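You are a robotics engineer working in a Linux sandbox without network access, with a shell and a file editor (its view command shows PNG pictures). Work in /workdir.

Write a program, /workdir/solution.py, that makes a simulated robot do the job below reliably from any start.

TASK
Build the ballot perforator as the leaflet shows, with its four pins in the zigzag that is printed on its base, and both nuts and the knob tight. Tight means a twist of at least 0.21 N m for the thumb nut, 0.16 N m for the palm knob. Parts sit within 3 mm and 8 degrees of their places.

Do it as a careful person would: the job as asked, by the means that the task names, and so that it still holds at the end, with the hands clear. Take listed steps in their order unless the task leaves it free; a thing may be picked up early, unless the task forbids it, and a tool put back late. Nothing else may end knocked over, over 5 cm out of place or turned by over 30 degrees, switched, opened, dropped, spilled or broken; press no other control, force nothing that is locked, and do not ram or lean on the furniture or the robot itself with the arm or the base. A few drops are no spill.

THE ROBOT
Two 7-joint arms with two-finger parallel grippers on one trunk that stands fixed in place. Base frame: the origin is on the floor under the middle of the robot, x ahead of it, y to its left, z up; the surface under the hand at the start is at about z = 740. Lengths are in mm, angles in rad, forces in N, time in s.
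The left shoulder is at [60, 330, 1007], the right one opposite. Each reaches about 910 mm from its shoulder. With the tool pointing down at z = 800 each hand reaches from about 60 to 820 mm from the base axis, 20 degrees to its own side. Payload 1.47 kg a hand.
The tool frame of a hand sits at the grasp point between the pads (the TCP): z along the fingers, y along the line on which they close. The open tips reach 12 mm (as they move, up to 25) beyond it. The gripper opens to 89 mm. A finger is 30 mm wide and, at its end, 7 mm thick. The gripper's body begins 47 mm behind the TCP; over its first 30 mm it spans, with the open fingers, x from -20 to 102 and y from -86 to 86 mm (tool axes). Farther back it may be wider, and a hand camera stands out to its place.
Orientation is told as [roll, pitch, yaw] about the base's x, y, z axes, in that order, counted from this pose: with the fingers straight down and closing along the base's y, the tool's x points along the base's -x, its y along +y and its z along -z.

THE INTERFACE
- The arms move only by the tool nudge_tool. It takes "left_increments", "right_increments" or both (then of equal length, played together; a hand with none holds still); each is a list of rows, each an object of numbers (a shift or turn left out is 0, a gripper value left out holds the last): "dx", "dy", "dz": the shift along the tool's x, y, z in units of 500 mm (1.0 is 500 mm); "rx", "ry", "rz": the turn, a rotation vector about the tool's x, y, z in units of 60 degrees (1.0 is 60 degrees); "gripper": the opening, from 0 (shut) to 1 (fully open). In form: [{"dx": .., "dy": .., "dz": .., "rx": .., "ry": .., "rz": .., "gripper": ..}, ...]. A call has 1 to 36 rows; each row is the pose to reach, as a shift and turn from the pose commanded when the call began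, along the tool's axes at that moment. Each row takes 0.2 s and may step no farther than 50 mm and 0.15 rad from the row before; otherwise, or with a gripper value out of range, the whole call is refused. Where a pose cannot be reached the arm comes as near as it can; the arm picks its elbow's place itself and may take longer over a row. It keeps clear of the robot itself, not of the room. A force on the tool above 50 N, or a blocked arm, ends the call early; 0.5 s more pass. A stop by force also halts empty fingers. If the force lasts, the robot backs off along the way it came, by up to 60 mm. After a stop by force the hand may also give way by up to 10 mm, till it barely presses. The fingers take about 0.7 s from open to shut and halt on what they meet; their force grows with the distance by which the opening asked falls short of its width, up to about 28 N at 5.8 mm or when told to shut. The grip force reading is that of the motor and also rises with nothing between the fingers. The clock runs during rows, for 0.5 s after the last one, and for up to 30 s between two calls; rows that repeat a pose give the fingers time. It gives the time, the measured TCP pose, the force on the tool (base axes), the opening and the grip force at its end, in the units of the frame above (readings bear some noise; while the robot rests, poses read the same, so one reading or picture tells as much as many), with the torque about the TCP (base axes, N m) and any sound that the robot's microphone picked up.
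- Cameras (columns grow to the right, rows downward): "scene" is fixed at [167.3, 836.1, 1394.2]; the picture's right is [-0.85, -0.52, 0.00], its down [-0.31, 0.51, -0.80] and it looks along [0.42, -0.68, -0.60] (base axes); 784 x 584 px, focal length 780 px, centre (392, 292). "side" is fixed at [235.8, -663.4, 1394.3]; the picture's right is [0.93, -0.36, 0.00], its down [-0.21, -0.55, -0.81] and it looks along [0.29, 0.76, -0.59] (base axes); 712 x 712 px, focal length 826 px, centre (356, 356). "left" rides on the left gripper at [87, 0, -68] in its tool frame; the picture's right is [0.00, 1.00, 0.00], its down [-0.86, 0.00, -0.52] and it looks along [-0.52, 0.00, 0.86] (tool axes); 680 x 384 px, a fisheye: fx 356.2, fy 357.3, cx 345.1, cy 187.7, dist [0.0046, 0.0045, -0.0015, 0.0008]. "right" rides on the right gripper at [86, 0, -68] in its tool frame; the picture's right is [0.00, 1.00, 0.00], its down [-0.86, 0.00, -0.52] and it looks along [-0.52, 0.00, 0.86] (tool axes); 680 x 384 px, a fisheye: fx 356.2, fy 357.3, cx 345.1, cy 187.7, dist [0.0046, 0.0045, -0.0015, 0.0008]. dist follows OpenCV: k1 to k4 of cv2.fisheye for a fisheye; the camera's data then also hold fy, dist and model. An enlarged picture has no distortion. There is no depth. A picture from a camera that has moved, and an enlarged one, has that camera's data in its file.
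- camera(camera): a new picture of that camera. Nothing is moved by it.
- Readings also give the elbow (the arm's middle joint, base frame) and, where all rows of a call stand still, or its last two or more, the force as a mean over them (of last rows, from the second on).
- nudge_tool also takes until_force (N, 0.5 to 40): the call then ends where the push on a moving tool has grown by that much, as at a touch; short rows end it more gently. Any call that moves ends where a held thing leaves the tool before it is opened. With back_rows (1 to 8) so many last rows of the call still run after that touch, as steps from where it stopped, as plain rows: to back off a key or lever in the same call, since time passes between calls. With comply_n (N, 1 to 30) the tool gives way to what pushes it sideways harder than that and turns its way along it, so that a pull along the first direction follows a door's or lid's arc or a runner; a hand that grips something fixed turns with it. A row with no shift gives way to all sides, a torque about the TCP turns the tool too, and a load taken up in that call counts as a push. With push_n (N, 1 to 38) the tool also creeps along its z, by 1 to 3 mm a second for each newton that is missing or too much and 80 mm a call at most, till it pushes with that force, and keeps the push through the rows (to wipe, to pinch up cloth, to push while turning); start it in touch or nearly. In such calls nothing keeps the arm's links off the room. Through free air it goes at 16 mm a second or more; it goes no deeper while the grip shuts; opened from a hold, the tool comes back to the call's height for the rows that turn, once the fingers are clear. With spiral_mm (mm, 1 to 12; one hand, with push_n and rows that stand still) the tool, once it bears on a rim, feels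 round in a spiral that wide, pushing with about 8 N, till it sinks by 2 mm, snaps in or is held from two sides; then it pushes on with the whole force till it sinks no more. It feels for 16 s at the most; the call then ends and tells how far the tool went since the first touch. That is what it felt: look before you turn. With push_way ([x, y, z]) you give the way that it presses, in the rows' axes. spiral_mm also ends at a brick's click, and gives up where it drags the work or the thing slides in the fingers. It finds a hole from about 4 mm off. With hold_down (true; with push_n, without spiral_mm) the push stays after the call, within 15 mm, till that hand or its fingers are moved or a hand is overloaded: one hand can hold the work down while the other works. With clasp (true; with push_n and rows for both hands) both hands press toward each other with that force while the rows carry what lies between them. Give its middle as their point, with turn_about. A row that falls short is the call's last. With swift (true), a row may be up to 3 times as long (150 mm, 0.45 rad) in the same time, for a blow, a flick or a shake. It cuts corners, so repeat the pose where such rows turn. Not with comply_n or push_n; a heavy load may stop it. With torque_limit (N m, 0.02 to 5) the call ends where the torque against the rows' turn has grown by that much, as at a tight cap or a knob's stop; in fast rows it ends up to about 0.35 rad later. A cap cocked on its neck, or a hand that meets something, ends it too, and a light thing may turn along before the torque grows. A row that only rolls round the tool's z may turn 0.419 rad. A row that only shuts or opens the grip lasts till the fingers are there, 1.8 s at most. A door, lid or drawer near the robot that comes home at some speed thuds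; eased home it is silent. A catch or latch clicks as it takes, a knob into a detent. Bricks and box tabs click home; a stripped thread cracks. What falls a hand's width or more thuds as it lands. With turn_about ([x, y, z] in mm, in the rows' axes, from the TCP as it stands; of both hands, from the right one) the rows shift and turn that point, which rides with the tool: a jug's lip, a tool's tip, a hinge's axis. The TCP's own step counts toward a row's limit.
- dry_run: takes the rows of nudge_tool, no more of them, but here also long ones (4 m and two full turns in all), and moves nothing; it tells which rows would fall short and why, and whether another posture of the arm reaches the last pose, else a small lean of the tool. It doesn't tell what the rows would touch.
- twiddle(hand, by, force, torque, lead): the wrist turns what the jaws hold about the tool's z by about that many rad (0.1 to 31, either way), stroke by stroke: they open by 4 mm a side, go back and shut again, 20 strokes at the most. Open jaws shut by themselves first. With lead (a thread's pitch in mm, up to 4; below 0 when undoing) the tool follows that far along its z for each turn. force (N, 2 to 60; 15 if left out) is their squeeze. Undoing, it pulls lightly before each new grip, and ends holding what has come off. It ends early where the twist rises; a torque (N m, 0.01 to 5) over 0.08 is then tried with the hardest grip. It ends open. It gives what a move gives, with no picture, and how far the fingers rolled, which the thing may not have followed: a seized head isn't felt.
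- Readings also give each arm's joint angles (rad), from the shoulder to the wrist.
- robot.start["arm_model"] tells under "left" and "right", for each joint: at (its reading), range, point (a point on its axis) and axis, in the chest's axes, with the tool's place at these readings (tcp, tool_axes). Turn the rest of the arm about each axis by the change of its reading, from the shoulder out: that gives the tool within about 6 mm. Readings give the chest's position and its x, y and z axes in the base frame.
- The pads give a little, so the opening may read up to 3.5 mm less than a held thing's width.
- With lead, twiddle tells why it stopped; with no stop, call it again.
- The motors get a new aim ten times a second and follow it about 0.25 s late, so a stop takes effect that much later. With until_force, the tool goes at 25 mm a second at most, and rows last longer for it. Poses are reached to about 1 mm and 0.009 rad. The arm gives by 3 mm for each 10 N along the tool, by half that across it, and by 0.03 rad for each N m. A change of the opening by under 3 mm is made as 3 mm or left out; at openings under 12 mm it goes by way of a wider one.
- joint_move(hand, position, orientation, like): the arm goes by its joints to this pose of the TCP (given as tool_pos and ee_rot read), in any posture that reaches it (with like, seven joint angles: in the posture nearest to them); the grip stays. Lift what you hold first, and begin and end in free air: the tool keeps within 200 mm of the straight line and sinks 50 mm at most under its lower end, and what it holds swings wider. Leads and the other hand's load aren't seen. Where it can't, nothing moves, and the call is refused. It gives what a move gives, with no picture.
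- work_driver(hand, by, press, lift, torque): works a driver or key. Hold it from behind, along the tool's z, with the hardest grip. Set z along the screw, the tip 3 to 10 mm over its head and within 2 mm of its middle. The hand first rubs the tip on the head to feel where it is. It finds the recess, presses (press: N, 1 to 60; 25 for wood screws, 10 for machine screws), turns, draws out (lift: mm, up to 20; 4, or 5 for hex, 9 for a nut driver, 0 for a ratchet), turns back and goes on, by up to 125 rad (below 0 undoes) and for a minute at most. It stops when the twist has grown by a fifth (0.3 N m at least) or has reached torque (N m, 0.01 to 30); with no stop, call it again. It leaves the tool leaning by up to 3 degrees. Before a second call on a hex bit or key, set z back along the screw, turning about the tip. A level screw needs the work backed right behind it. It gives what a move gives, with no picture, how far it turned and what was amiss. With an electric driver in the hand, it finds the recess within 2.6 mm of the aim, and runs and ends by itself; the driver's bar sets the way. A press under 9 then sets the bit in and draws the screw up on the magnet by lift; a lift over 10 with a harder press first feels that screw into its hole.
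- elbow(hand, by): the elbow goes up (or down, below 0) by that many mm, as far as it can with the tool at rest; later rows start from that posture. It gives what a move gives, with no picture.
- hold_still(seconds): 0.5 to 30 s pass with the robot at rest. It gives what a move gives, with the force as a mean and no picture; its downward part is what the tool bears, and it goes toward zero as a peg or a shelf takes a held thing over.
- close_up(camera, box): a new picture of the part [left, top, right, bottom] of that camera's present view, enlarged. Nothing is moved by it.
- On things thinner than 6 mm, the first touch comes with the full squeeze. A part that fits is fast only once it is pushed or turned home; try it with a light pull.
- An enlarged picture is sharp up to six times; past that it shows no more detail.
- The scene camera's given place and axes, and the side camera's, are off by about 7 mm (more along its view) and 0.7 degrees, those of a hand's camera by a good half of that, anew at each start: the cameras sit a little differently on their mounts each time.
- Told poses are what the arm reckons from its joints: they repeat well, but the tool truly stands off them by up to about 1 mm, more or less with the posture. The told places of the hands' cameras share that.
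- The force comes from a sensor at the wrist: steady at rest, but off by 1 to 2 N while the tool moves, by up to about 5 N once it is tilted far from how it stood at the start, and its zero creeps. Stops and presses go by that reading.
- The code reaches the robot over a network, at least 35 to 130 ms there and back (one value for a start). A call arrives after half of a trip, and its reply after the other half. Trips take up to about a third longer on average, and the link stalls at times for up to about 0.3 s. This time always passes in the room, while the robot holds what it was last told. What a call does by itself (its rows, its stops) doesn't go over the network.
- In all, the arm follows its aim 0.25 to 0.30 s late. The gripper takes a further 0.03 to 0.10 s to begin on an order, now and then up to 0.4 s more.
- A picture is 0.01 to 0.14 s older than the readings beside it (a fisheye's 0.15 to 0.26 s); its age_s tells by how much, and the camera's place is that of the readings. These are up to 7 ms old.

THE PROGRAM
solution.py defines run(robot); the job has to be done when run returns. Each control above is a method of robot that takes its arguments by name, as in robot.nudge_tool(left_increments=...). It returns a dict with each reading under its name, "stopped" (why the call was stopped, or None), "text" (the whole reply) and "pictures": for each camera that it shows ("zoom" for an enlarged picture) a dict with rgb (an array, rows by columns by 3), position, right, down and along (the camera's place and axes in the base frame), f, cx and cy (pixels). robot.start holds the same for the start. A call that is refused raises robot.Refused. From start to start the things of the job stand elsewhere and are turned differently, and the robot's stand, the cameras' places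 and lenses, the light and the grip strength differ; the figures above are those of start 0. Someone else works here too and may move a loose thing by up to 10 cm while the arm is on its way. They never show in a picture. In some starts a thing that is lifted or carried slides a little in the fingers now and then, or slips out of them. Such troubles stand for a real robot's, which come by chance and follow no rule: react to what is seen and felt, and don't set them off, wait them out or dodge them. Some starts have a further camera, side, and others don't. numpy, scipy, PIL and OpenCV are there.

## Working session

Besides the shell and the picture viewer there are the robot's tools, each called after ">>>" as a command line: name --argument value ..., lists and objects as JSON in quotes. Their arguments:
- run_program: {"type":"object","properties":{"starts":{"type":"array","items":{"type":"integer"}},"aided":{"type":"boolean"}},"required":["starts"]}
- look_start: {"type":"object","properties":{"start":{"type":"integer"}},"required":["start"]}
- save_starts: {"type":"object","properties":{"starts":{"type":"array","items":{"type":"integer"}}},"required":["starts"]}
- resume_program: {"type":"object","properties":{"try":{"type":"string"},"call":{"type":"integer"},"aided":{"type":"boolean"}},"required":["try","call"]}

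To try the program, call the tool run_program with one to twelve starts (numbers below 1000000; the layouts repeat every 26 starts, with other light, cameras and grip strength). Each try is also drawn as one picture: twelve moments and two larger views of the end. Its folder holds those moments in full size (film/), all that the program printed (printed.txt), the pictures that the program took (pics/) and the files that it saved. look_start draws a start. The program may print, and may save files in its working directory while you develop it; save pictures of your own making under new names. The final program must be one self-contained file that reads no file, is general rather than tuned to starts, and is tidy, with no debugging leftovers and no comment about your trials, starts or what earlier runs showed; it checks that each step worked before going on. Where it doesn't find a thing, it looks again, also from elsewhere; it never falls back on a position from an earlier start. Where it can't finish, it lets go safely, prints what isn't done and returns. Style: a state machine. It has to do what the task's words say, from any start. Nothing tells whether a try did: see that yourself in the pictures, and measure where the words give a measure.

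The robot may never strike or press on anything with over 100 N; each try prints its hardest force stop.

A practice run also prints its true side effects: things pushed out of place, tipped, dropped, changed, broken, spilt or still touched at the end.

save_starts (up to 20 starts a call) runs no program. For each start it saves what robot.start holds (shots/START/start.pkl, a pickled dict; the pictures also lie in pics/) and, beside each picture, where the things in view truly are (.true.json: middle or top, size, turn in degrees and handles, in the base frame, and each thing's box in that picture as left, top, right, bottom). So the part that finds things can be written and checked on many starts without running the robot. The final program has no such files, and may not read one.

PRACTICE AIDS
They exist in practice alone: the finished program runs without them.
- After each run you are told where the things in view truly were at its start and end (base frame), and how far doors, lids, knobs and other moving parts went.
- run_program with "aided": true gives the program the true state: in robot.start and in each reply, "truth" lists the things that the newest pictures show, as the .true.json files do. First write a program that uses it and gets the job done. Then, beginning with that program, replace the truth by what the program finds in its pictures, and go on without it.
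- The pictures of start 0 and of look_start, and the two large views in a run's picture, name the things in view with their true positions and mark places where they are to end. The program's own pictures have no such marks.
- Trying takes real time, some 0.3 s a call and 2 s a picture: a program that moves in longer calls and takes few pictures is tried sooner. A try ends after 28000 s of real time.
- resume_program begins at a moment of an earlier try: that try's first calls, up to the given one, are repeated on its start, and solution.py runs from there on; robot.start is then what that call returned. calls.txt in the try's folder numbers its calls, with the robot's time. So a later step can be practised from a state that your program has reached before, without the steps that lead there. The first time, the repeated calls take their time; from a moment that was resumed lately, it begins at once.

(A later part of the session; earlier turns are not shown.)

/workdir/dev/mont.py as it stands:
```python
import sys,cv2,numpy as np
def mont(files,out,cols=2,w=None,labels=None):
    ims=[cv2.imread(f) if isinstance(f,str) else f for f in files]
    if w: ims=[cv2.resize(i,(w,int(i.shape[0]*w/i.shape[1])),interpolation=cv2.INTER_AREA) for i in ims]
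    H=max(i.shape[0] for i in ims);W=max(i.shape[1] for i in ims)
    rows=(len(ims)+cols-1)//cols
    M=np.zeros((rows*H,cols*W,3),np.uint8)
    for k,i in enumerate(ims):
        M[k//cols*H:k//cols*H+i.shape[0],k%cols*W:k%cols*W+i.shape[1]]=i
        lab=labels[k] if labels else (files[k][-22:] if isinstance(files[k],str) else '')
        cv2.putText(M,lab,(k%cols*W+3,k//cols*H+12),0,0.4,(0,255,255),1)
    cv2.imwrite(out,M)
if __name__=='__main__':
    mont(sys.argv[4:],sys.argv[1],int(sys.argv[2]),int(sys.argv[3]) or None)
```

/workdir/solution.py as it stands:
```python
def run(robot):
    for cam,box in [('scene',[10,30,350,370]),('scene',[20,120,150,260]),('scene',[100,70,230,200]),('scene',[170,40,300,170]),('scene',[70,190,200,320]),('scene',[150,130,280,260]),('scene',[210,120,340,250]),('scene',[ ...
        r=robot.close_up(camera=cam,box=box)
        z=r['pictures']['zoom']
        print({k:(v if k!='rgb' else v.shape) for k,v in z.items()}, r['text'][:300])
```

View /workdir/v/a.png

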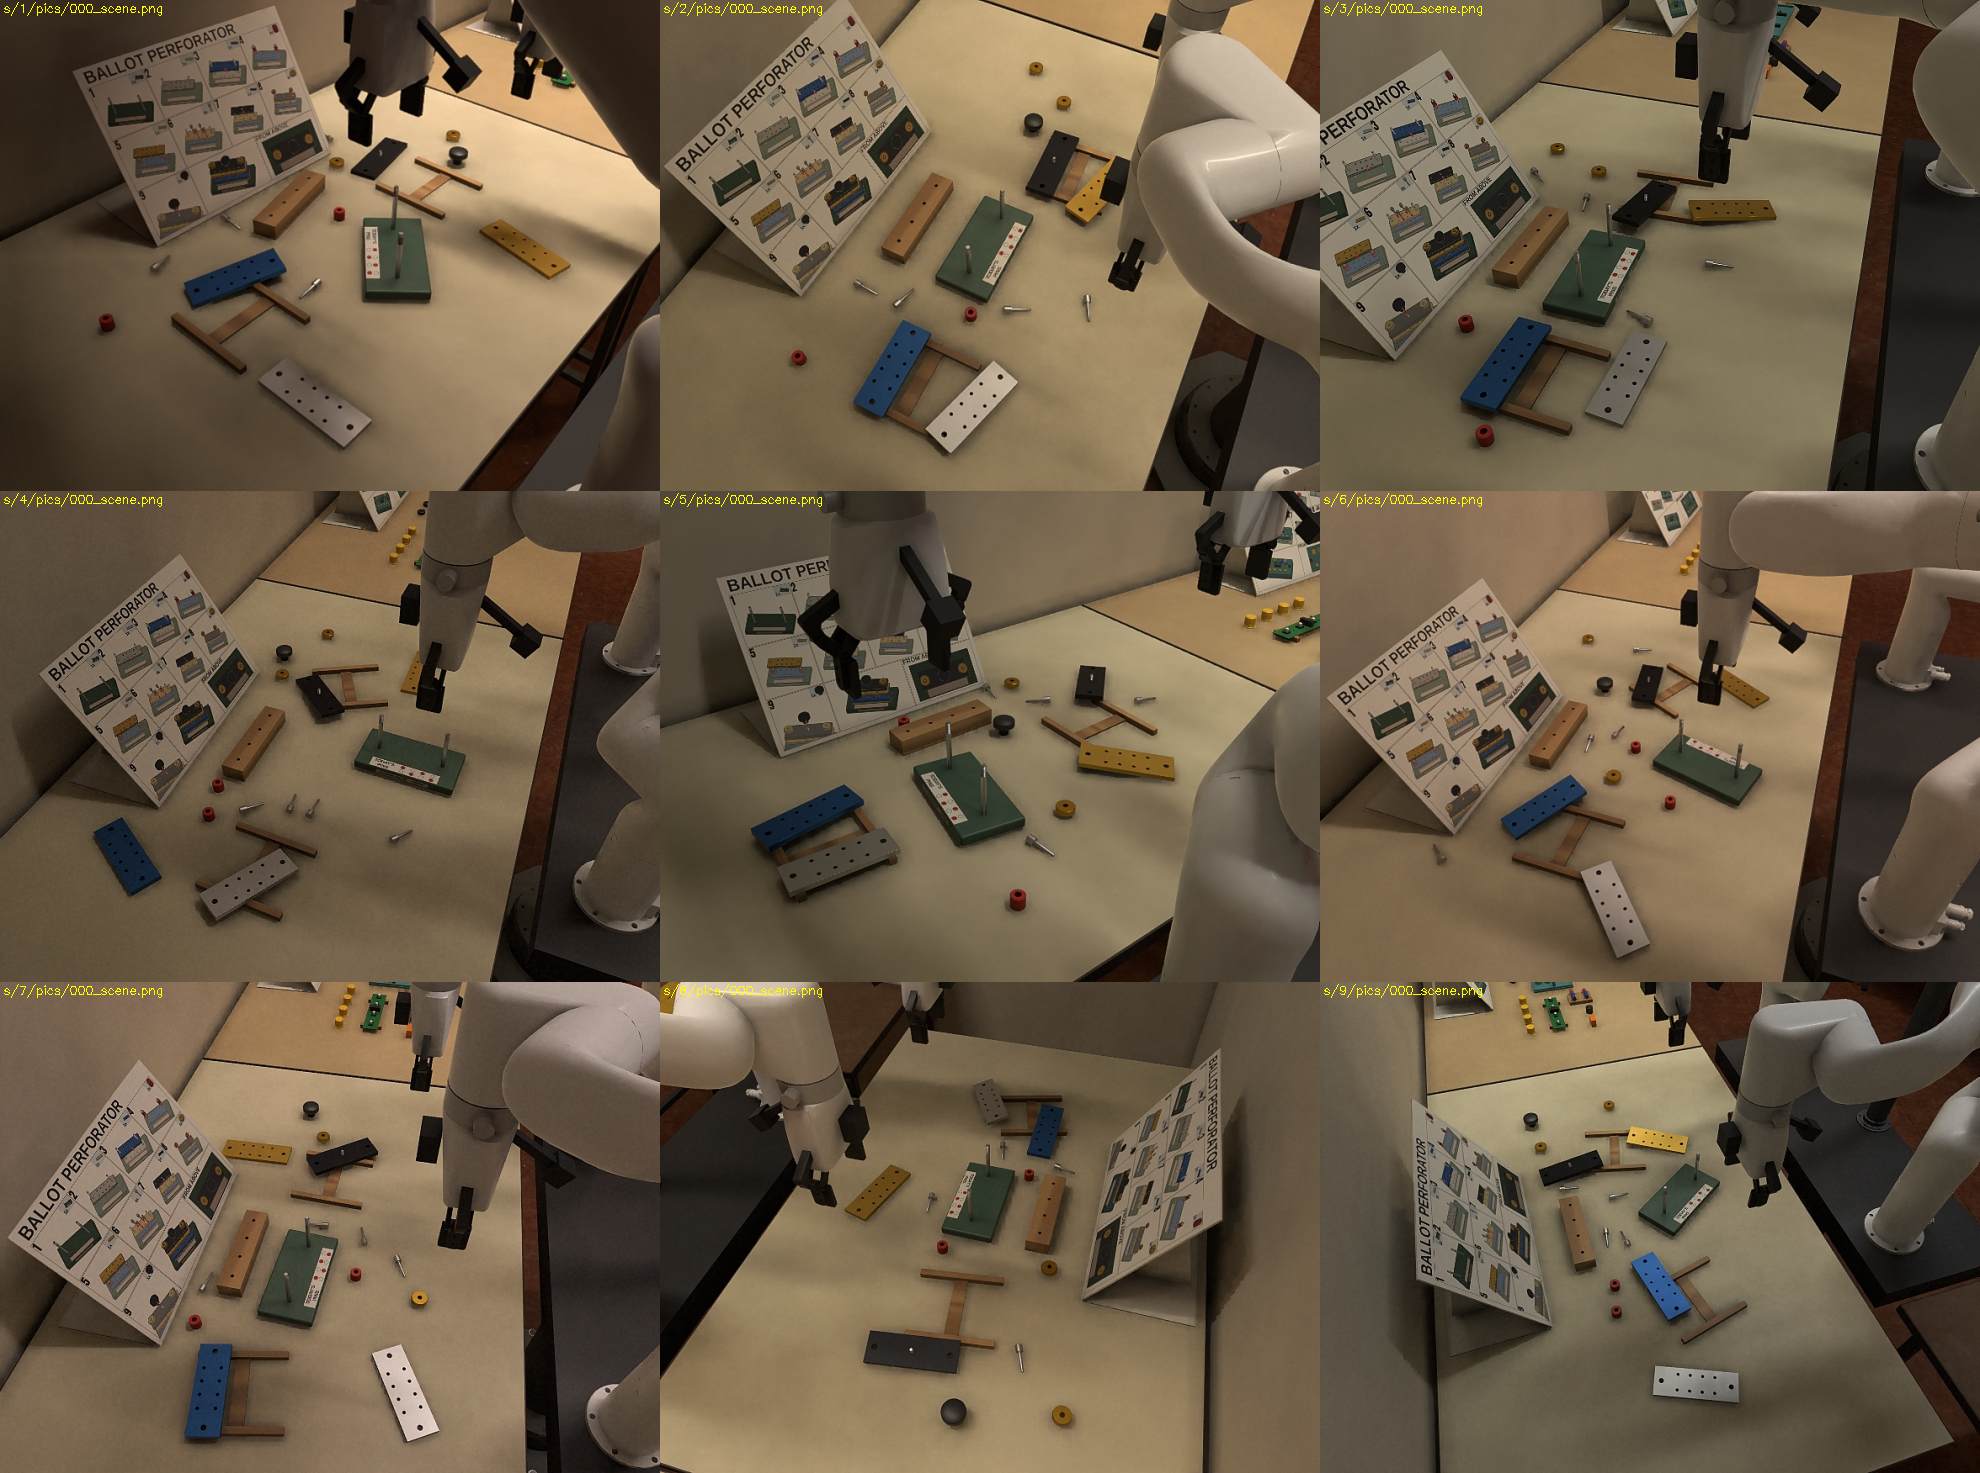

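View /workdir/v/b.png

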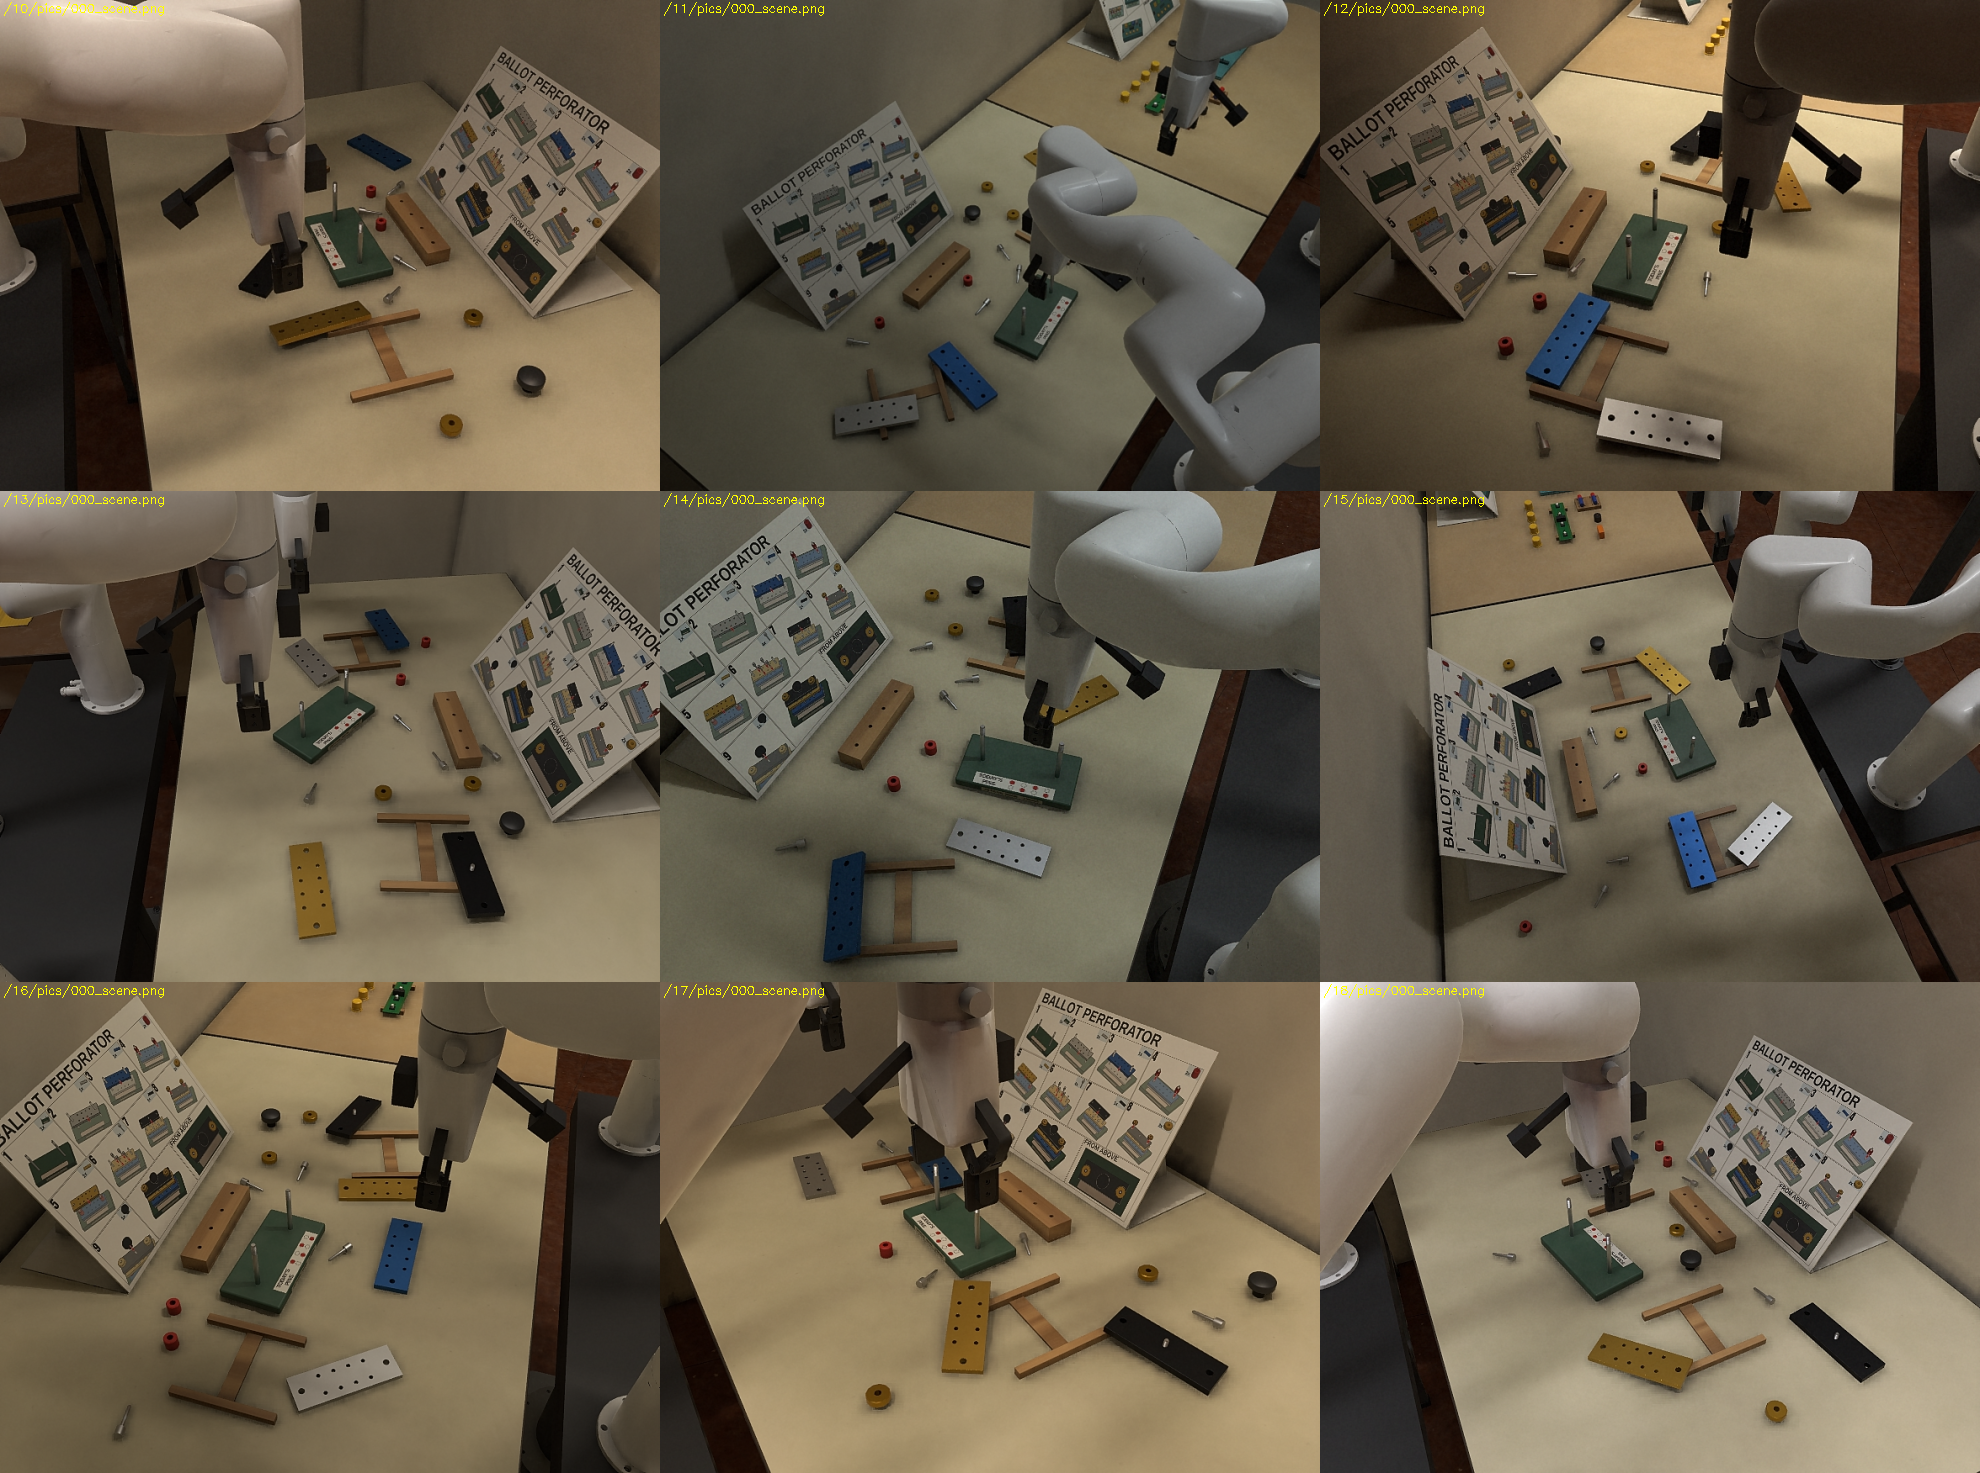

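View /workdir/v/c.png

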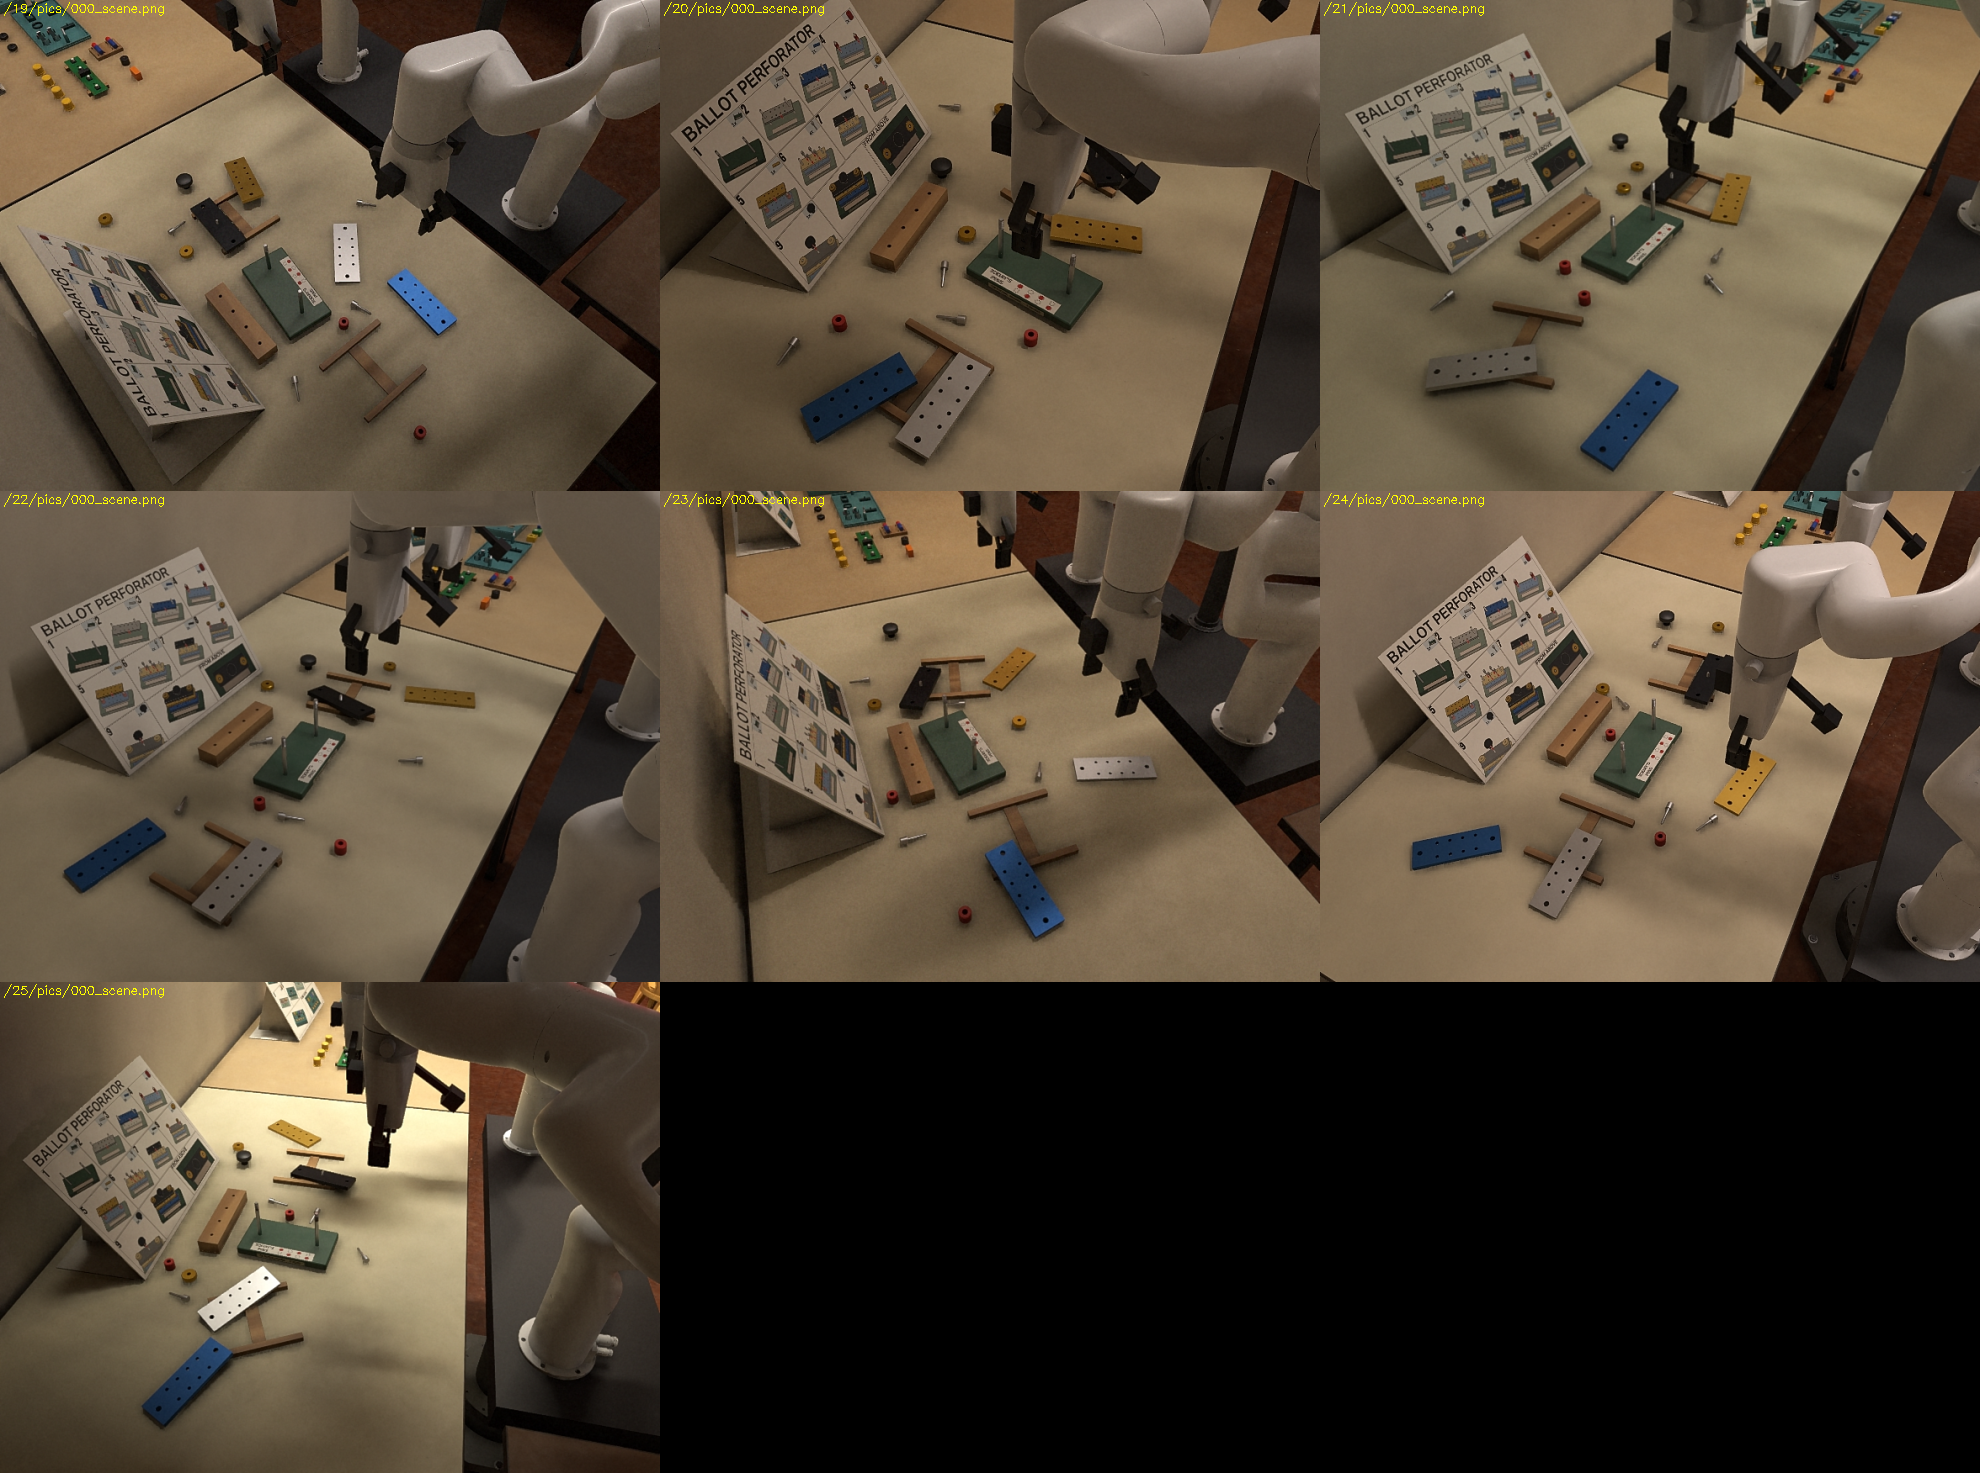

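```bash
cd /workdir && cat > dev/mini.py <<'E'
import numpy as np, time, pickle, os
from scipy.spatial.transform import Rotation as Rot
DOWN=np.diag([-1.,1,-1])
def rpy2R(r): return Rot.from_euler('xyz',r).as_matrix()@DOWN
def R2rpy(R): return Rot.from_matrix(R@DOWN).as_euler('xyz')
class B:
    def __init__(s,robot):
        s.r=robot; s.last=robot.start
    def pose(s,h): return np.array(s.last[h+'_tool_pos']),rpy2R(s.last[h+'_ee_rot'])
    def call(s,name,**k):
        t=time.time(); r=getattr(s.r,name)(**k)
        if 'left_tool_pos' in r: s.last=r
        s.dt=time.time()-t
        return r
    def move(s,h,p=None,R=None,g=None,step=40,**k):
        p0,R0=s.pose(h)
        p=p0 if p is None else np.array(p,float); R=R0 if R is None else R
        d=R0.T@(p-p0); w=Rot.from_matrix(R0.T@R).as_rotvec()
        n=int(max(1,np.ceil(np.linalg.norm(d)/step),np.ceil(np.linalg.norm(w)/.14)))
        rows=[]
        for i in range(1,n+1):
            a=d*i/n/500; b=w*i/n/(np.pi/3)
            row=dict(dx=a[0],dy=a[1],dz=a[2],rx=b[0],ry=b[1],rz=b[2])
            if g is not None: row['gripper']=g/89
            rows.append({k_:float(v) for k_,v in row.items()})
        return s.call('nudge_tool',**{h+'_increments':rows},**k)
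    def grip(s,h,g): return s.call('nudge_tool',**{h+'_increments':[{'gripper':g/89}]})
    def show(s,h,tag=''):
        r=s.last
        print(tag,'t',r['time'],r[h+'_tool_pos'],r[h+'_ee_rot'],'F',r[h+'_wrist_force'],'T',r[h+'_torque'],'w',r[h+'_grip_width'],r[h+'_grasp_force'],'q',r[h+'_joint angles'],r['stopped'],'dt %.1f'%s.dt)
def proj(c,P):
    P=np.asarray(P,float)-c['position']; x,y,z=P@c['right'],P@c['down'],P@c['along']
    if c.get('model')=='fisheye':
        r=np.hypot(x,y)+1e-12; th=np.arctan2(r,z); k=c['dist']; d=th*(1+k[0]*th**2+k[1]*th**4+k[2]*th**6+k[3]*th**8)
        return np.stack([c['cx']+c['f']*d*x/r,c['cy']+c['fy']*d*y/r],-1)
    return np.stack([c['cx']+c['f']*x/z,c['cy']+c.get('fy',c['f'])*y/z],-1)
E
cat > dev/e1.py <<'E'
def run(robot):
    b=B(robot)
    print(os.getcwd())
    print(str(robot.start.get('truth'))[:600])
    r=b.move('left',[300,450,1100]); b.show('left'); print(list(r), list(r['pictures']), r['text'])
    r=b.move('right',[480,-200,900],rpy2R([0,0,-0.4])); b.show('right')
    side=robot.start['pictures']['side']
    def shot(P,half):
        u=proj(side,P); robot.close_up(camera='side',box=[int(u[0]-half),int(u[1]-half),int(u[0]+half),int(u[1]+half)])
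    # tool axis perpendicular to the view
    P=np.array([520.,-150,900]); v=P-side['position']; v/=np.linalg.norm(v)
    z=np.cross(v,[0,0,1.]); z/=np.linalg.norm(z)
    dn=np.cross(v,z); dn*= -np.sign(dn[2])
    z=z*.7+dn*.7; z/=np.linalg.norm(z)
    for nm,R in (('x',np.c_[v,np.cross(z,v),z]),('-x',np.c_[-v,np.cross(z,-v),z]),('y',np.c_[np.cross(v,z),v,z]),('-y',np.c_[np.cross(-v,z),-v,z])):
        try:
            r=b.call('joint_move',hand='right',position=P.tolist(),orientation=R2rpy(R).tolist())
        except robot.Refused as e:
            print(nm,e); continue
        b.show('right',nm)
        for g in (89,52,30,12,0) if 'x' in nm else (89,12):
            b.grip('right',g); b.show('right',g); shot(P-z*35,110)
        shot(P-z*120,230)
    r=b.call('close_up',camera='right',box=[300,200,470,296]); print(b.dt,list(r),r['text'],{k:(v if k!='rgb' else v.shape) for k,v in r['pictures']['zoom'].items()})
    r=b.call('close_up',camera='right',box=[0,0,680,384]); print(b.dt,list(r),r['text'],{k:(v if k!='rgb' else v.shape) for k,v in r['pictures']['zoom'].items()})
    r=b.call('close_up',camera='right',box=[0,0,100,100]); print(b.dt,list(r),r['text'],{k:(v if k!='rgb' else v.shape) for k,v in r['pictures']['zoom'].items()})
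    r=b.call('camera',camera='right'); print(b.dt,list(r),r['text'],{k:(v if k!='rgb' else v.shape) for k,v in r['pictures']['right'].items()})
    r=b.call('dry_run',right_increments=[{'dz':0.2},{'dz':1.0}]); print(b.dt,list(r),r['text'])
E
cat dev/mini.py dev/e1.py > solution.py
```

```text
(no output)
```

>>> run_program --starts '[0]' --aided true

```text
start 0: the program ran to its end; ended at 39 s after 43 calls; force stops 0; side effects: none; picture: runs/004_start0/film.png
truly, at the start (base frame, mm): perforator base middle [625.0, 168.0, 792.0], turned -88.0 degrees; die plate middle [465.0, 421.0, 753.0], turned 75.0 degrees; guide plate middle [689.0, 344.0, 751.0], turned 170.0 degrees; pin plate middle [459.0, -66.0, 744.0], turned -91.0 degrees; press plate middle [668.0, -157.0, 762.0], turned 83.0 degrees; marking pin middle [524.0, 60.0, 745.0], turned -33.0 degrees; marking pin middle [488.0, 134.0, 745.0], turned -59.0 degrees; marking pin middle [444.0, 215.0, 745.0], turned -90.0 degrees; marking pin middle [638.0, -291.0, 745.0], turned -136.0 degrees; buffer sleeve middle [503.0, 186.0, 750.0], turned -67.0 degrees; buffer sleeve middle [725.0, 503.0, 750.0], turned 179.0 degrees; thumb nut middle [750.0, 15.0, 747.0], turned 88.0 degrees; thumb nut middle [716.0, -38.0, 747.0], turned 148.0 degrees; palm knob middle [782.0, -123.0, 756.0], turned -147.0 degrees; plate rest middle [600.0, -97.0, 746.0], turned -92.0 degrees; plate rest middle [551.0, 401.0, 746.0], turned -97.0 degrees
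truly, at the end (base frame, mm): perforator base middle [625.0, 168.0, 792.0], turned -88.0 degrees; die plate middle [465.0, 421.0, 753.0], turned 75.0 degrees; guide plate middle [689.0, 344.0, 751.0], turned 170.0 degrees; pin plate middle [459.0, -66.0, 744.0], turned -91.0 degrees; press plate middle [668.0, -157.0, 762.0], turned 83.0 degrees; marking pin middle [524.0, 60.0, 745.0], turned -33.0 degrees; marking pin middle [488.0, 134.0, 745.0], turned -59.0 degrees; marking pin middle [444.0, 215.0, 745.0], turned -90.0 degrees; marking pin middle [638.0, -291.0, 745.0], turned -136.0 degrees; buffer sleeve middle [503.0, 186.0, 750.0], turned -67.0 degrees; buffer sleeve middle [725.0, 503.0, 750.0], turned 179.0 degrees; thumb nut middle [750.0, 15.0, 747.0], turned 88.0 degrees; thumb nut middle [716.0, -38.0, 747.0], turned 148.0 degrees; palm knob middle [782.0, -123.0, 756.0], turned -147.0 degrees; plate rest middle [600.0, -97.0, 746.0], turned -92.0 degrees; pin block middle [730.0, 140.0, 755.0], turned -90.0 degrees
0.126, 1.976, -1.012, 1.382, -1.642] None dt 0.9
12 t 31.1 [519.8, -150.0, 900.5] [-0.873, -0.571, 0.066] F [-0.4, -1.4, -2.0] T [-0.1, -0.15, 0.1] w 12.3 0.0 q [0.649, 0.367, 0.126, 1.976, -1.012, 1.382, -1.642] None dt 0.8
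-y t 35.2 [520.6, -150.1, 900.1] [0.868, 0.571, -3.077] F [-0.2, -1.2, -1.8] T [-0.08, -0.13, 0.08] w 12.3 0.1 q [1.597, 0.562, -0.963, 2.023, -0.602, 1.073, 1.246] None dt 2.5
89 t 36.6 [520.1, -149.8, 900.0] [0.869, 0.569, -3.079] F [-0.2, -1.2, -2.1] T [-0.12, -0.14, 0.07] w 88.7 0.1 q [1.597, 0.562, -0.962, 2.021, -0.602, 1.077, 1.246] None dt 0.9
12 t 38.0 [520.1, -149.8, 900.0] [0.869, 0.569, -3.079] F [0.0, -1.3, -2.1] T [-0.11, -0.13, 0.05] w 11.6 0.0 q [1.597, 0.562, -0.962, 2.021, -0.602, 1.077, 1.246] None dt 0.8
0.6174814701080322 ['stopped', 'text', '3.75 times; it has an f, cx and cy of its own', 'truth', 'pictures'] 3.75 times; it has an f, cx and cy of its own {'position': array([566.8, -95.9, 982.3]), 'right': array([-0.3698, -0.6695,  0.6442]), 'down': array([-0.9241,  0.3375, -0.1797]), 'along': array([-0.097 , -0.6617, -0.7434]), 'f': 1336.3, 'cx': 175.4, 'cy': 98.7, 'age_s': 0.187, 'rgb': (680, 680, 3)}
1.0371177196502686 ['stopped', 'text', '0.57 times; it has an f, cx and cy of its own', 'truth', 'pictures'] 0.57 times; it has an f, cx and cy of its own {'position': array([566.7, -95.9, 982.3]), 'right': array([-0.3697, -0.6695,  0.6442]), 'down': array([-0.9241,  0.3374, -0.1797]), 'along': array([-0.097 , -0.6617, -0.7434]), 'f': 204.8, 'cx': 351.0, 'cy': 333.9, 'age_s': 0.19, 'rgb': (680, 680, 3)}
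0.595503568649292 ['stopped', 'text', '2.25 times; it has an f, cx and cy of its own', 'truth', 'pictures'] 2.25 times; it has an f, cx and cy of its own {'position': array([566.7, -95.9, 982.3]), 'right': array([-0.3697, -0.6695,  0.6442]), 'down': array([-0.9241,  0.3374, -0.1797]), 'along': array([-0.097 , -0.6617, -0.7434]), 'f': 803.2, 'cx': 1354.1, 'cy': 827.2, 'age_s': 0.183, 'rgb': (680, 680, 3)}
0.5485095977783203 ['stopped', 'text', 'taken', 'truth', 'pictures'] taken {'position': array([566.7, -95.9, 982.3]), 'right': array([-0.3698, -0.6695,  0.6442]), 'down': array([-0.9241,  0.3374, -0.1797]), 'along': array([-0.097 , -0.6617, -0.7434]), 'f': 356.2, 'cx': 345.1, 'cy': 187.7, 'fy': 357.3, 'dist': array([ 0.0046,  0.0045, -0.0015,  0.0008]), 'model': 'fisheye', 'age_s': 0.186, 'rgb': (384, 680, 3)}
0.08957409858703613 ['stopped', 'text', 'every row is in reach', 'truth', 'pictures'] every row is in reach
```

```bash
cd /workdir && cut -c1-700 runs/004_start0/printed.txt | head -48; ls runs/004_start0/pics | grep png | tr '\n' ' '
```

```text
/workdir/runs/004_start0
[{'name': 'perforator base', 'centre': [625.0, 168.0, 792.0], 'size': [190.0, 100.0, 105.0], 'yaw': -88.0, 'tilt': 0, 'foot_top_z': [740.0, 845.0]}, {'name': 'die plate', 'centre': [465.0, 421.0, 753.0], 'size': [150.0, 52.0, 8.0], 'yaw': 75.0, 'tilt': 14, 'foot_top_z': [740.0, 766.0]}, {'name': 'guide plate', 'centre': [689.0, 344.0, 751.0], 'size': [150.0, 52.0, 10.0], 'yaw': 170.0, 'tilt': 5, 'foot_top_z': [740.0, 762.0]}, {'name': 'pin plate', 'centre': [459.0, -66.0, 744.0], 'size': [150.0, 52.0, 8.0], 'yaw': -91.0, 'tilt': 0, 'foot_top_z': [740.0, 748.0]}, {'name': 'press plate', 'centre
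 t 2.0 [300.2, 450.2, 1100.1] [0.0, -0.003, 0.0] F [0.2, 0.1, 0.2] T [-0.02, 0.02, 0.0] w 88.7 0.1 q [1.044, -1.222, -0.641, 2.178, -0.67, 2.004, -2.672] None dt 1.2
['stopped', 'text', 'time', 'left_tool_pos', 'left_ee_rot', 'left_wrist_force', 'left_torque', 'left_grip_width', 'left_grasp_force', 'left_joint angles', 'left_elbow', 'right_tool_pos', 'right_ee_rot', 'right_wrist_force', 'right_torque', 'right_grip_width', 'right_grasp_force', 'right_joint angles', 'right_elbow', "left joints allow a turn about the tool's z of", 'chest position', 'chest axes', 'truth', 'pictures'] [] time: 2.0
left_tool_pos: [300.2, 450.2, 1100.1]
left_ee_rot: [0.0, -0.003, 0.0]
left_wrist_force: [0.2, 0.1, 0.2]
left_torque: [-0.02, 0.02, 0.0]
left_grip_width: 88.7
left_grasp_force: 0.1
left_joint angles: [1.044, -1.222, -0.641, 2.178, -0.67, 2.004, -2.672]
left_elbow: [-44.2, 570.9, 1147.1]
right_tool_pos: [457.9, -68.8, 1004.3]
right_ee_rot: [0.0, 0.0, -0.002]
right_wrist_force: [0.3, -0.1, -0.2]
right_torque: [0.01, 0.03, 0.0]
right_grip_width: 88.7
right_grasp_force: 0.1
right_joint angles: [0.487, -0.002, 0.094, 1.934, 0.0, 1.208, -2.559]
right_elbow: [104.0, -301.0, 1300.0]
left joints allow a turn about the tool's z of: [1.047, -6.283]
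chest position: [-0.0, -0.0, 1006.9]
chest axes: [[1.0, 0.0001, 0.0], [-0.0001, 1.0, 0.0], [0.0, 0.0, 1.0]]
 t 3.8 [480.1, -199.9, 899.9] [0.002, 0.002, -0.4] F [-0.2, -0.4, -0.3] T [0.06, -0.03, 0.0] w 88.7 0.2 q [0.339, -0.014, -0.04, 2.262, 0.003, 0.894, -2.445] None dt 1.0
x t 7.1 [519.9, -150.0, 900.2] [0.787, -0.698, -2.075] F [0.0, -1.2, -2.1] T [-0.11, -0.13, 0.05] w 88.7 0.0 q [1.138, 0.387, -0.422, 1.998, -0.867, 1.243, -0.152] None dt 2.0
89 t 7.8 [519.9, -149.8, 900.1] [0.785, -0.698, -2.073] F [0.1, -1.3, -2.0] T [-0.1, -0.11, 0.06] w 88.7 0.1 q [1.136, 0.387, -0.422, 1.998, -0.867, 1.243, -0.154] None dt 0.7
52 t 9.1 [519.9, -149.8, 900.1] [0.785, -0.698, -2.073] F [0.0, -1.3, -2.1] T [-0.1, -0.12, 0.06] w 52.1 0.0 q [1.136, 0.387, -0.422, 1.998, -0.867, 1.243, -0.154] None dt 0.7
30 t 10.2 [519.9, -149.8, 900.1] [0.785, -0.698, -2.073] F [0.0, -1.4, -2.0] T [-0.08, -0.11, 0.06] w 30.0 0.1 q [1.136, 0.387, -0.422, 1.998, -0.867, 1.243, -0.154] None dt 0.6
12 t 11.2 [519.9, -149.8, 900.1] [0.785, -0.698, -2.073] F [0.0, -1.3, -2.0] T [-0.09, -0.12, 0.06] w 12.0 0.0 q [1.136, 0.387, -0.422, 1.998, -0.867, 1.243, -0.154] None dt 0.6
0 t 12.3 [519.9, -149.8, 900.1] [0.785, -0.698, -2.073] F [0.1, -1.4, -2.1] T [-0.09, -0.11, 0.06] w 0.0 23.2 q [1.136, 0.387, -0.422, 1.998, -0.867, 1.243, -0.154] None dt 0.6
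-x t 16.5 [520.6, -149.8, 900.5] [-0.78, 0.698, 1.068] F [-0.2, -1.2, -2.0] T [-0.11, -0.12, 0.07] w 0.0 22.7 q [1.571, 0.543, -0.93, 2.019, -0.627, 1.089, 2.833] None dt 2.9
89 t 17.9 [520.6, -149.8, 900.5] [-0.78, 0.698, 1.068] F [-0.1, -1.1, -2.0] T [-0.11, -0.13, 0.05] w 88.7 0.0 q [1.571, 0.543, -0.93, 2.019, -0.627, 1.089, 2.833] None dt 0.8
52 t 19.1 [520.6, -149.8, 900.5] [-0.78, 0.698, 1.068] F [-0.2, -1.1, -2.0] T [-0.11, -0.13, 0.06] w 51.7 0.0 q [1.571, 0.543, -0.93, 2.019, -0.627, 1.089, 2.833] None dt 0.7
30 t 20.2 [520.6, -149.8, 900.5] [-0.78, 0.698, 1.068] F [-0.1, -1.2, -2.0] T [-0.1, -0.12, 0.06] w 29.6 0.1 q [1.571, 0.543, -0.93, 2.019, -0.627, 1.089, 2.833] None dt 0.6
12 t 21.2 [520.6, -149.8, 900.5] [-0.78, 0.698, 1.068] F [-0.3, -1.1, -2.0] T [-0.11, -0.14, 0.07] w 11.6 0.0 q [1.571, 0.543, -0.93, 2.019, -0.627, 1.089, 2.833] None dt 0.6
0 t 22.3 [520.6, -149.8, 900.5] [-0.78, 0.698, 1.068] F [-0.1, -1.1, -2.1] T [-0.12, -0.13, 0.06] w 0.0 22.7 q [1.571, 0.543, -0.93, 2.019, -0.627, 1.089, 2.833] None dt 0.8
y t 28.2 [519.8, -149.9, 900.5] [-0.873, -0.571, 0.066] F [-0.3, -1.3, -2.1] T [-0.11, -0.14, 0.1] w 0.0 22.6 q [0.648, 0.367, 0.126, 1.976, -1.012, 1.382, -1.642] None dt 4.3
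89 t 29.5 [519.8, -149.9, 900.5] [-0.873, -0.571, 0.066] F [-0.4, -1.4, -2.1] T [-0.11, -0.15, 0.1] w 88.7 0.0 q [0.649, 0.367, 0.126, 1.976, -1.012, 1.382, -1.642] None dt 0.9
12 t 31.1 [519.8, -150.0, 900.5] [-0.873, -0.571, 0.066] F [-0.4, -1.4, -2.0] T [-0.1, -0.15, 0.1] w 12.3 0.0 q [0.649, 0.367, 0.126, 1.976, -1.012, 1.382, -1.642] None dt 0.8
-y t 35.2 [520.6, -150.1, 900.1] [0.868, 0.571, -3.077] F [-0.2, -1.2, -1.8] T [-0.08, -0.13, 0.08] w 12.3 0.1 q [1.597, 0.562, -0.963, 2.023, -0.602, 1.073, 1.246] None dt 2.5
89 t 36.6 [520.1, -149.8, 900.0] [0.869, 0.569, -3.079] F [-0.2, -1.2, -2.1] T [-0.12, -0.14, 0.07] w 88.7 0.1 q [1.597, 0.562, -0.962, 2.021, -0.602, 1.077, 1.246] None dt 0.9
12 t 38.0 [520.1, -149.8, 900.0] [0.869, 0.569, -3.079] F [0.0, -1.3, -2.1] T [-0.11, -0.13, 0.05] w 11.6 0.0 q [1.597, 0.562, -0.962, 2.021, -0.602, 1.077, 1.246] None dt 0.8
0.6174814701080322 ['stopped', 'text', '3.75 times; it has an f, cx and cy of its own', 'truth', 'pictures'] 3.75 times; it has an f, cx and cy of its own {'position': array([566.8, -95.9, 982.3]), 'right': array([-0.3698, -0.6695,  0.6442]), 'down': array([-0.9241,  0.3375, -0.1797]), 'along': array([-0.097 , -0.6617, -0.7434]), 'f': 1336.3, 'cx': 175.4, 'cy': 98.7, 'age_s': 0.187, 'rgb': (680, 680, 3)}
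1.0371177196502686 ['stopped', 'text', '0.57 times; it has an f, cx and cy of its own', 'truth', 'pictures'] 0.57 times; it has an f, cx and cy of its own {'position': array([566.7, -95.9, 982.3]), 'right': array([-0.3697, -0.6695,  0.6442]), 'down': array([-0.9241,  0.3374, -0.1797]), 'along': array([-0.097 , -0.6617, -0.7434]), 'f': 204.8, 'cx': 351.0, 'cy': 333.9, 'age_s': 0.19, 'rgb': (680, 680, 3)}
0.595503568649292 ['stopped', 'text', '2.25 times; it has an f, cx and cy of its own', 'truth', 'pictures'] 2.25 times; it has an f, cx and cy of its own {'position': array([566.7, -95.9, 982.3]), 'right': array([-0.3697, -0.6695,  0.6442]), 'down': array([-0.9241,  0.3374, -0.1797]), 'along': array([-0.097 , -0.6617, -0.7434]), 'f': 803.2, 'cx': 1354.1, 'cy': 827.2, 'age_s': 0.183, 'rgb': (680, 680, 3)}
0.5485095977783203 ['stopped', 'text', 'taken', 'truth', 'pictures'] taken {'position': array([566.7, -95.9, 982.3]), 'right': array([-0.3698, -0.6695,  0.6442]), 'down': array([-0.9241,  0.3374, -0.1797]), 'along': array([-0.097 , -0.6617, -0.7434]), 'f': 356.2, 'cx': 345.1, 'cy': 187.7, 'fy': 357.3, 'dist': array([ 0.0046,  0.0045, -0.0015,  0.0008]), 'model': 'fisheye', 'age_s': 0.186, 'rgb': (384, 680, 3)}
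0.08957409858703613 ['stopped', 'text', 'every row is in reach', 'truth', 'pictures'] every row is in reach
000_left.png 000_right.png 000_scene.png 000_side.png 006_zoom.png 008_zoom.png 010_zoom.png 012_zoom.png 015_zoom.png 016_zoom.png 020_zoom.png 022_zoom.png 024_zoom.png 026_zoom.png 028_zoom.png 029_zoom.png 033_zoom.png 035_zoom.png 036_zoom.png 040_zoom.png 042_zoom.png 043_zoom.png 044_zoom.png 045_zoom.png 046_zoom.png 047_right.png 
```

```bash
cd /workdir && cat > dev/ld.py <<'E'
import json,cv2,numpy as np,sys
sys.path.insert(0,'/workdir/dev')
from mont import mont
def load(f):
    c=json.load(open(f[:-4]+'.json'))
    for k in ('position','right','down','along','dist'):
        if k in c: c[k]=np.array(c[k])
    c['rgb']=cv2.imread(f)[:,:,::-1].copy()
    return c
E
cat > /tmp/a.py <<'E'
import sys; sys.path.insert(0,'dev')
from ld import *; from mini import *
def rect(n,p,rpy,ax,u0,u1,z0,z1,s,gs=10):
    c=load(f'runs/004_start0/pics/{n:03d}_zoom.png'); R=rpy2R(rpy)
    U,Z=np.meshgrid(np.arange(u0,u1,1/s),np.arange(z0,z1,1/s))
    P=np.array(p)+U[...,None]*R[:,ax]+Z[...,None]*R[:,2]
    m=proj(c,P).astype(np.float32); im=cv2.remap(c['rgb'][:,:,::-1],m[...,0],m[...,1],cv2.INTER_CUBIC)
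    im=(255*(im/255.)**.5).astype(np.uint8).copy(); o=im.copy()
    for u in range(u0,u1,gs):
        cv2.line(o,(int((u-u0)*s),0),(int((u-u0)*s),9999),(0,0,255) if u==0 else (255,255,0),1)
        if u%(2*gs)==0: cv2.putText(im,str(u),(int((u-u0)*s),25),0,.35,(0,0,0));cv2.putText(o,str(u),(int((u-u0)*s),25),0,.35,(0,0,0))
    for z in range(z0,z1,gs):
        cv2.line(o,(0,int((z-z0)*s)),(9999,int((z-z0)*s)),(0,0,255) if z==0 else (255,255,0),1)
        if z%(2*gs)==0: cv2.putText(im,str(z),(0,int((z-z0)*s)),0,.35,(0,0,0));cv2.putText(o,str(z),(0,int((z-z0)*s)),0,.35,(0,0,0))
    return cv2.addWeighted(im,.75,o,.25,0)
A=([519.9,-149.8,900.1],[0.785,-0.698,-2.073]); Bq=([520.6,-149.8,900.5],[-0.78,0.698,1.068]); C=([519.8,-149.9,900.5],[-0.873,-0.571,0.066]); D=([520.1,-149.8,900.0],[0.869,0.569,-3.079])
ims=[rect(n,*Bq,1,-100,100,-120,50,3) for n in (20,22,24,26,28)]+[rect(12,*A,1,-100,100,-120,50,3)]
mont(ims,'v/a.png',3)
ims=[rect(35,*C,0,-80,130,-140,50,3),rect(42,*D,0,-80,130,-140,50,3),rect(36,*C,0,-200,200,-340,40,1.5,20),rect(16,*A,1,-200,200,-340,40,1.5,20)]
mont(ims,'v/b.png',2)
E
python3 /tmp/a.py
```

```text
(no output)
```

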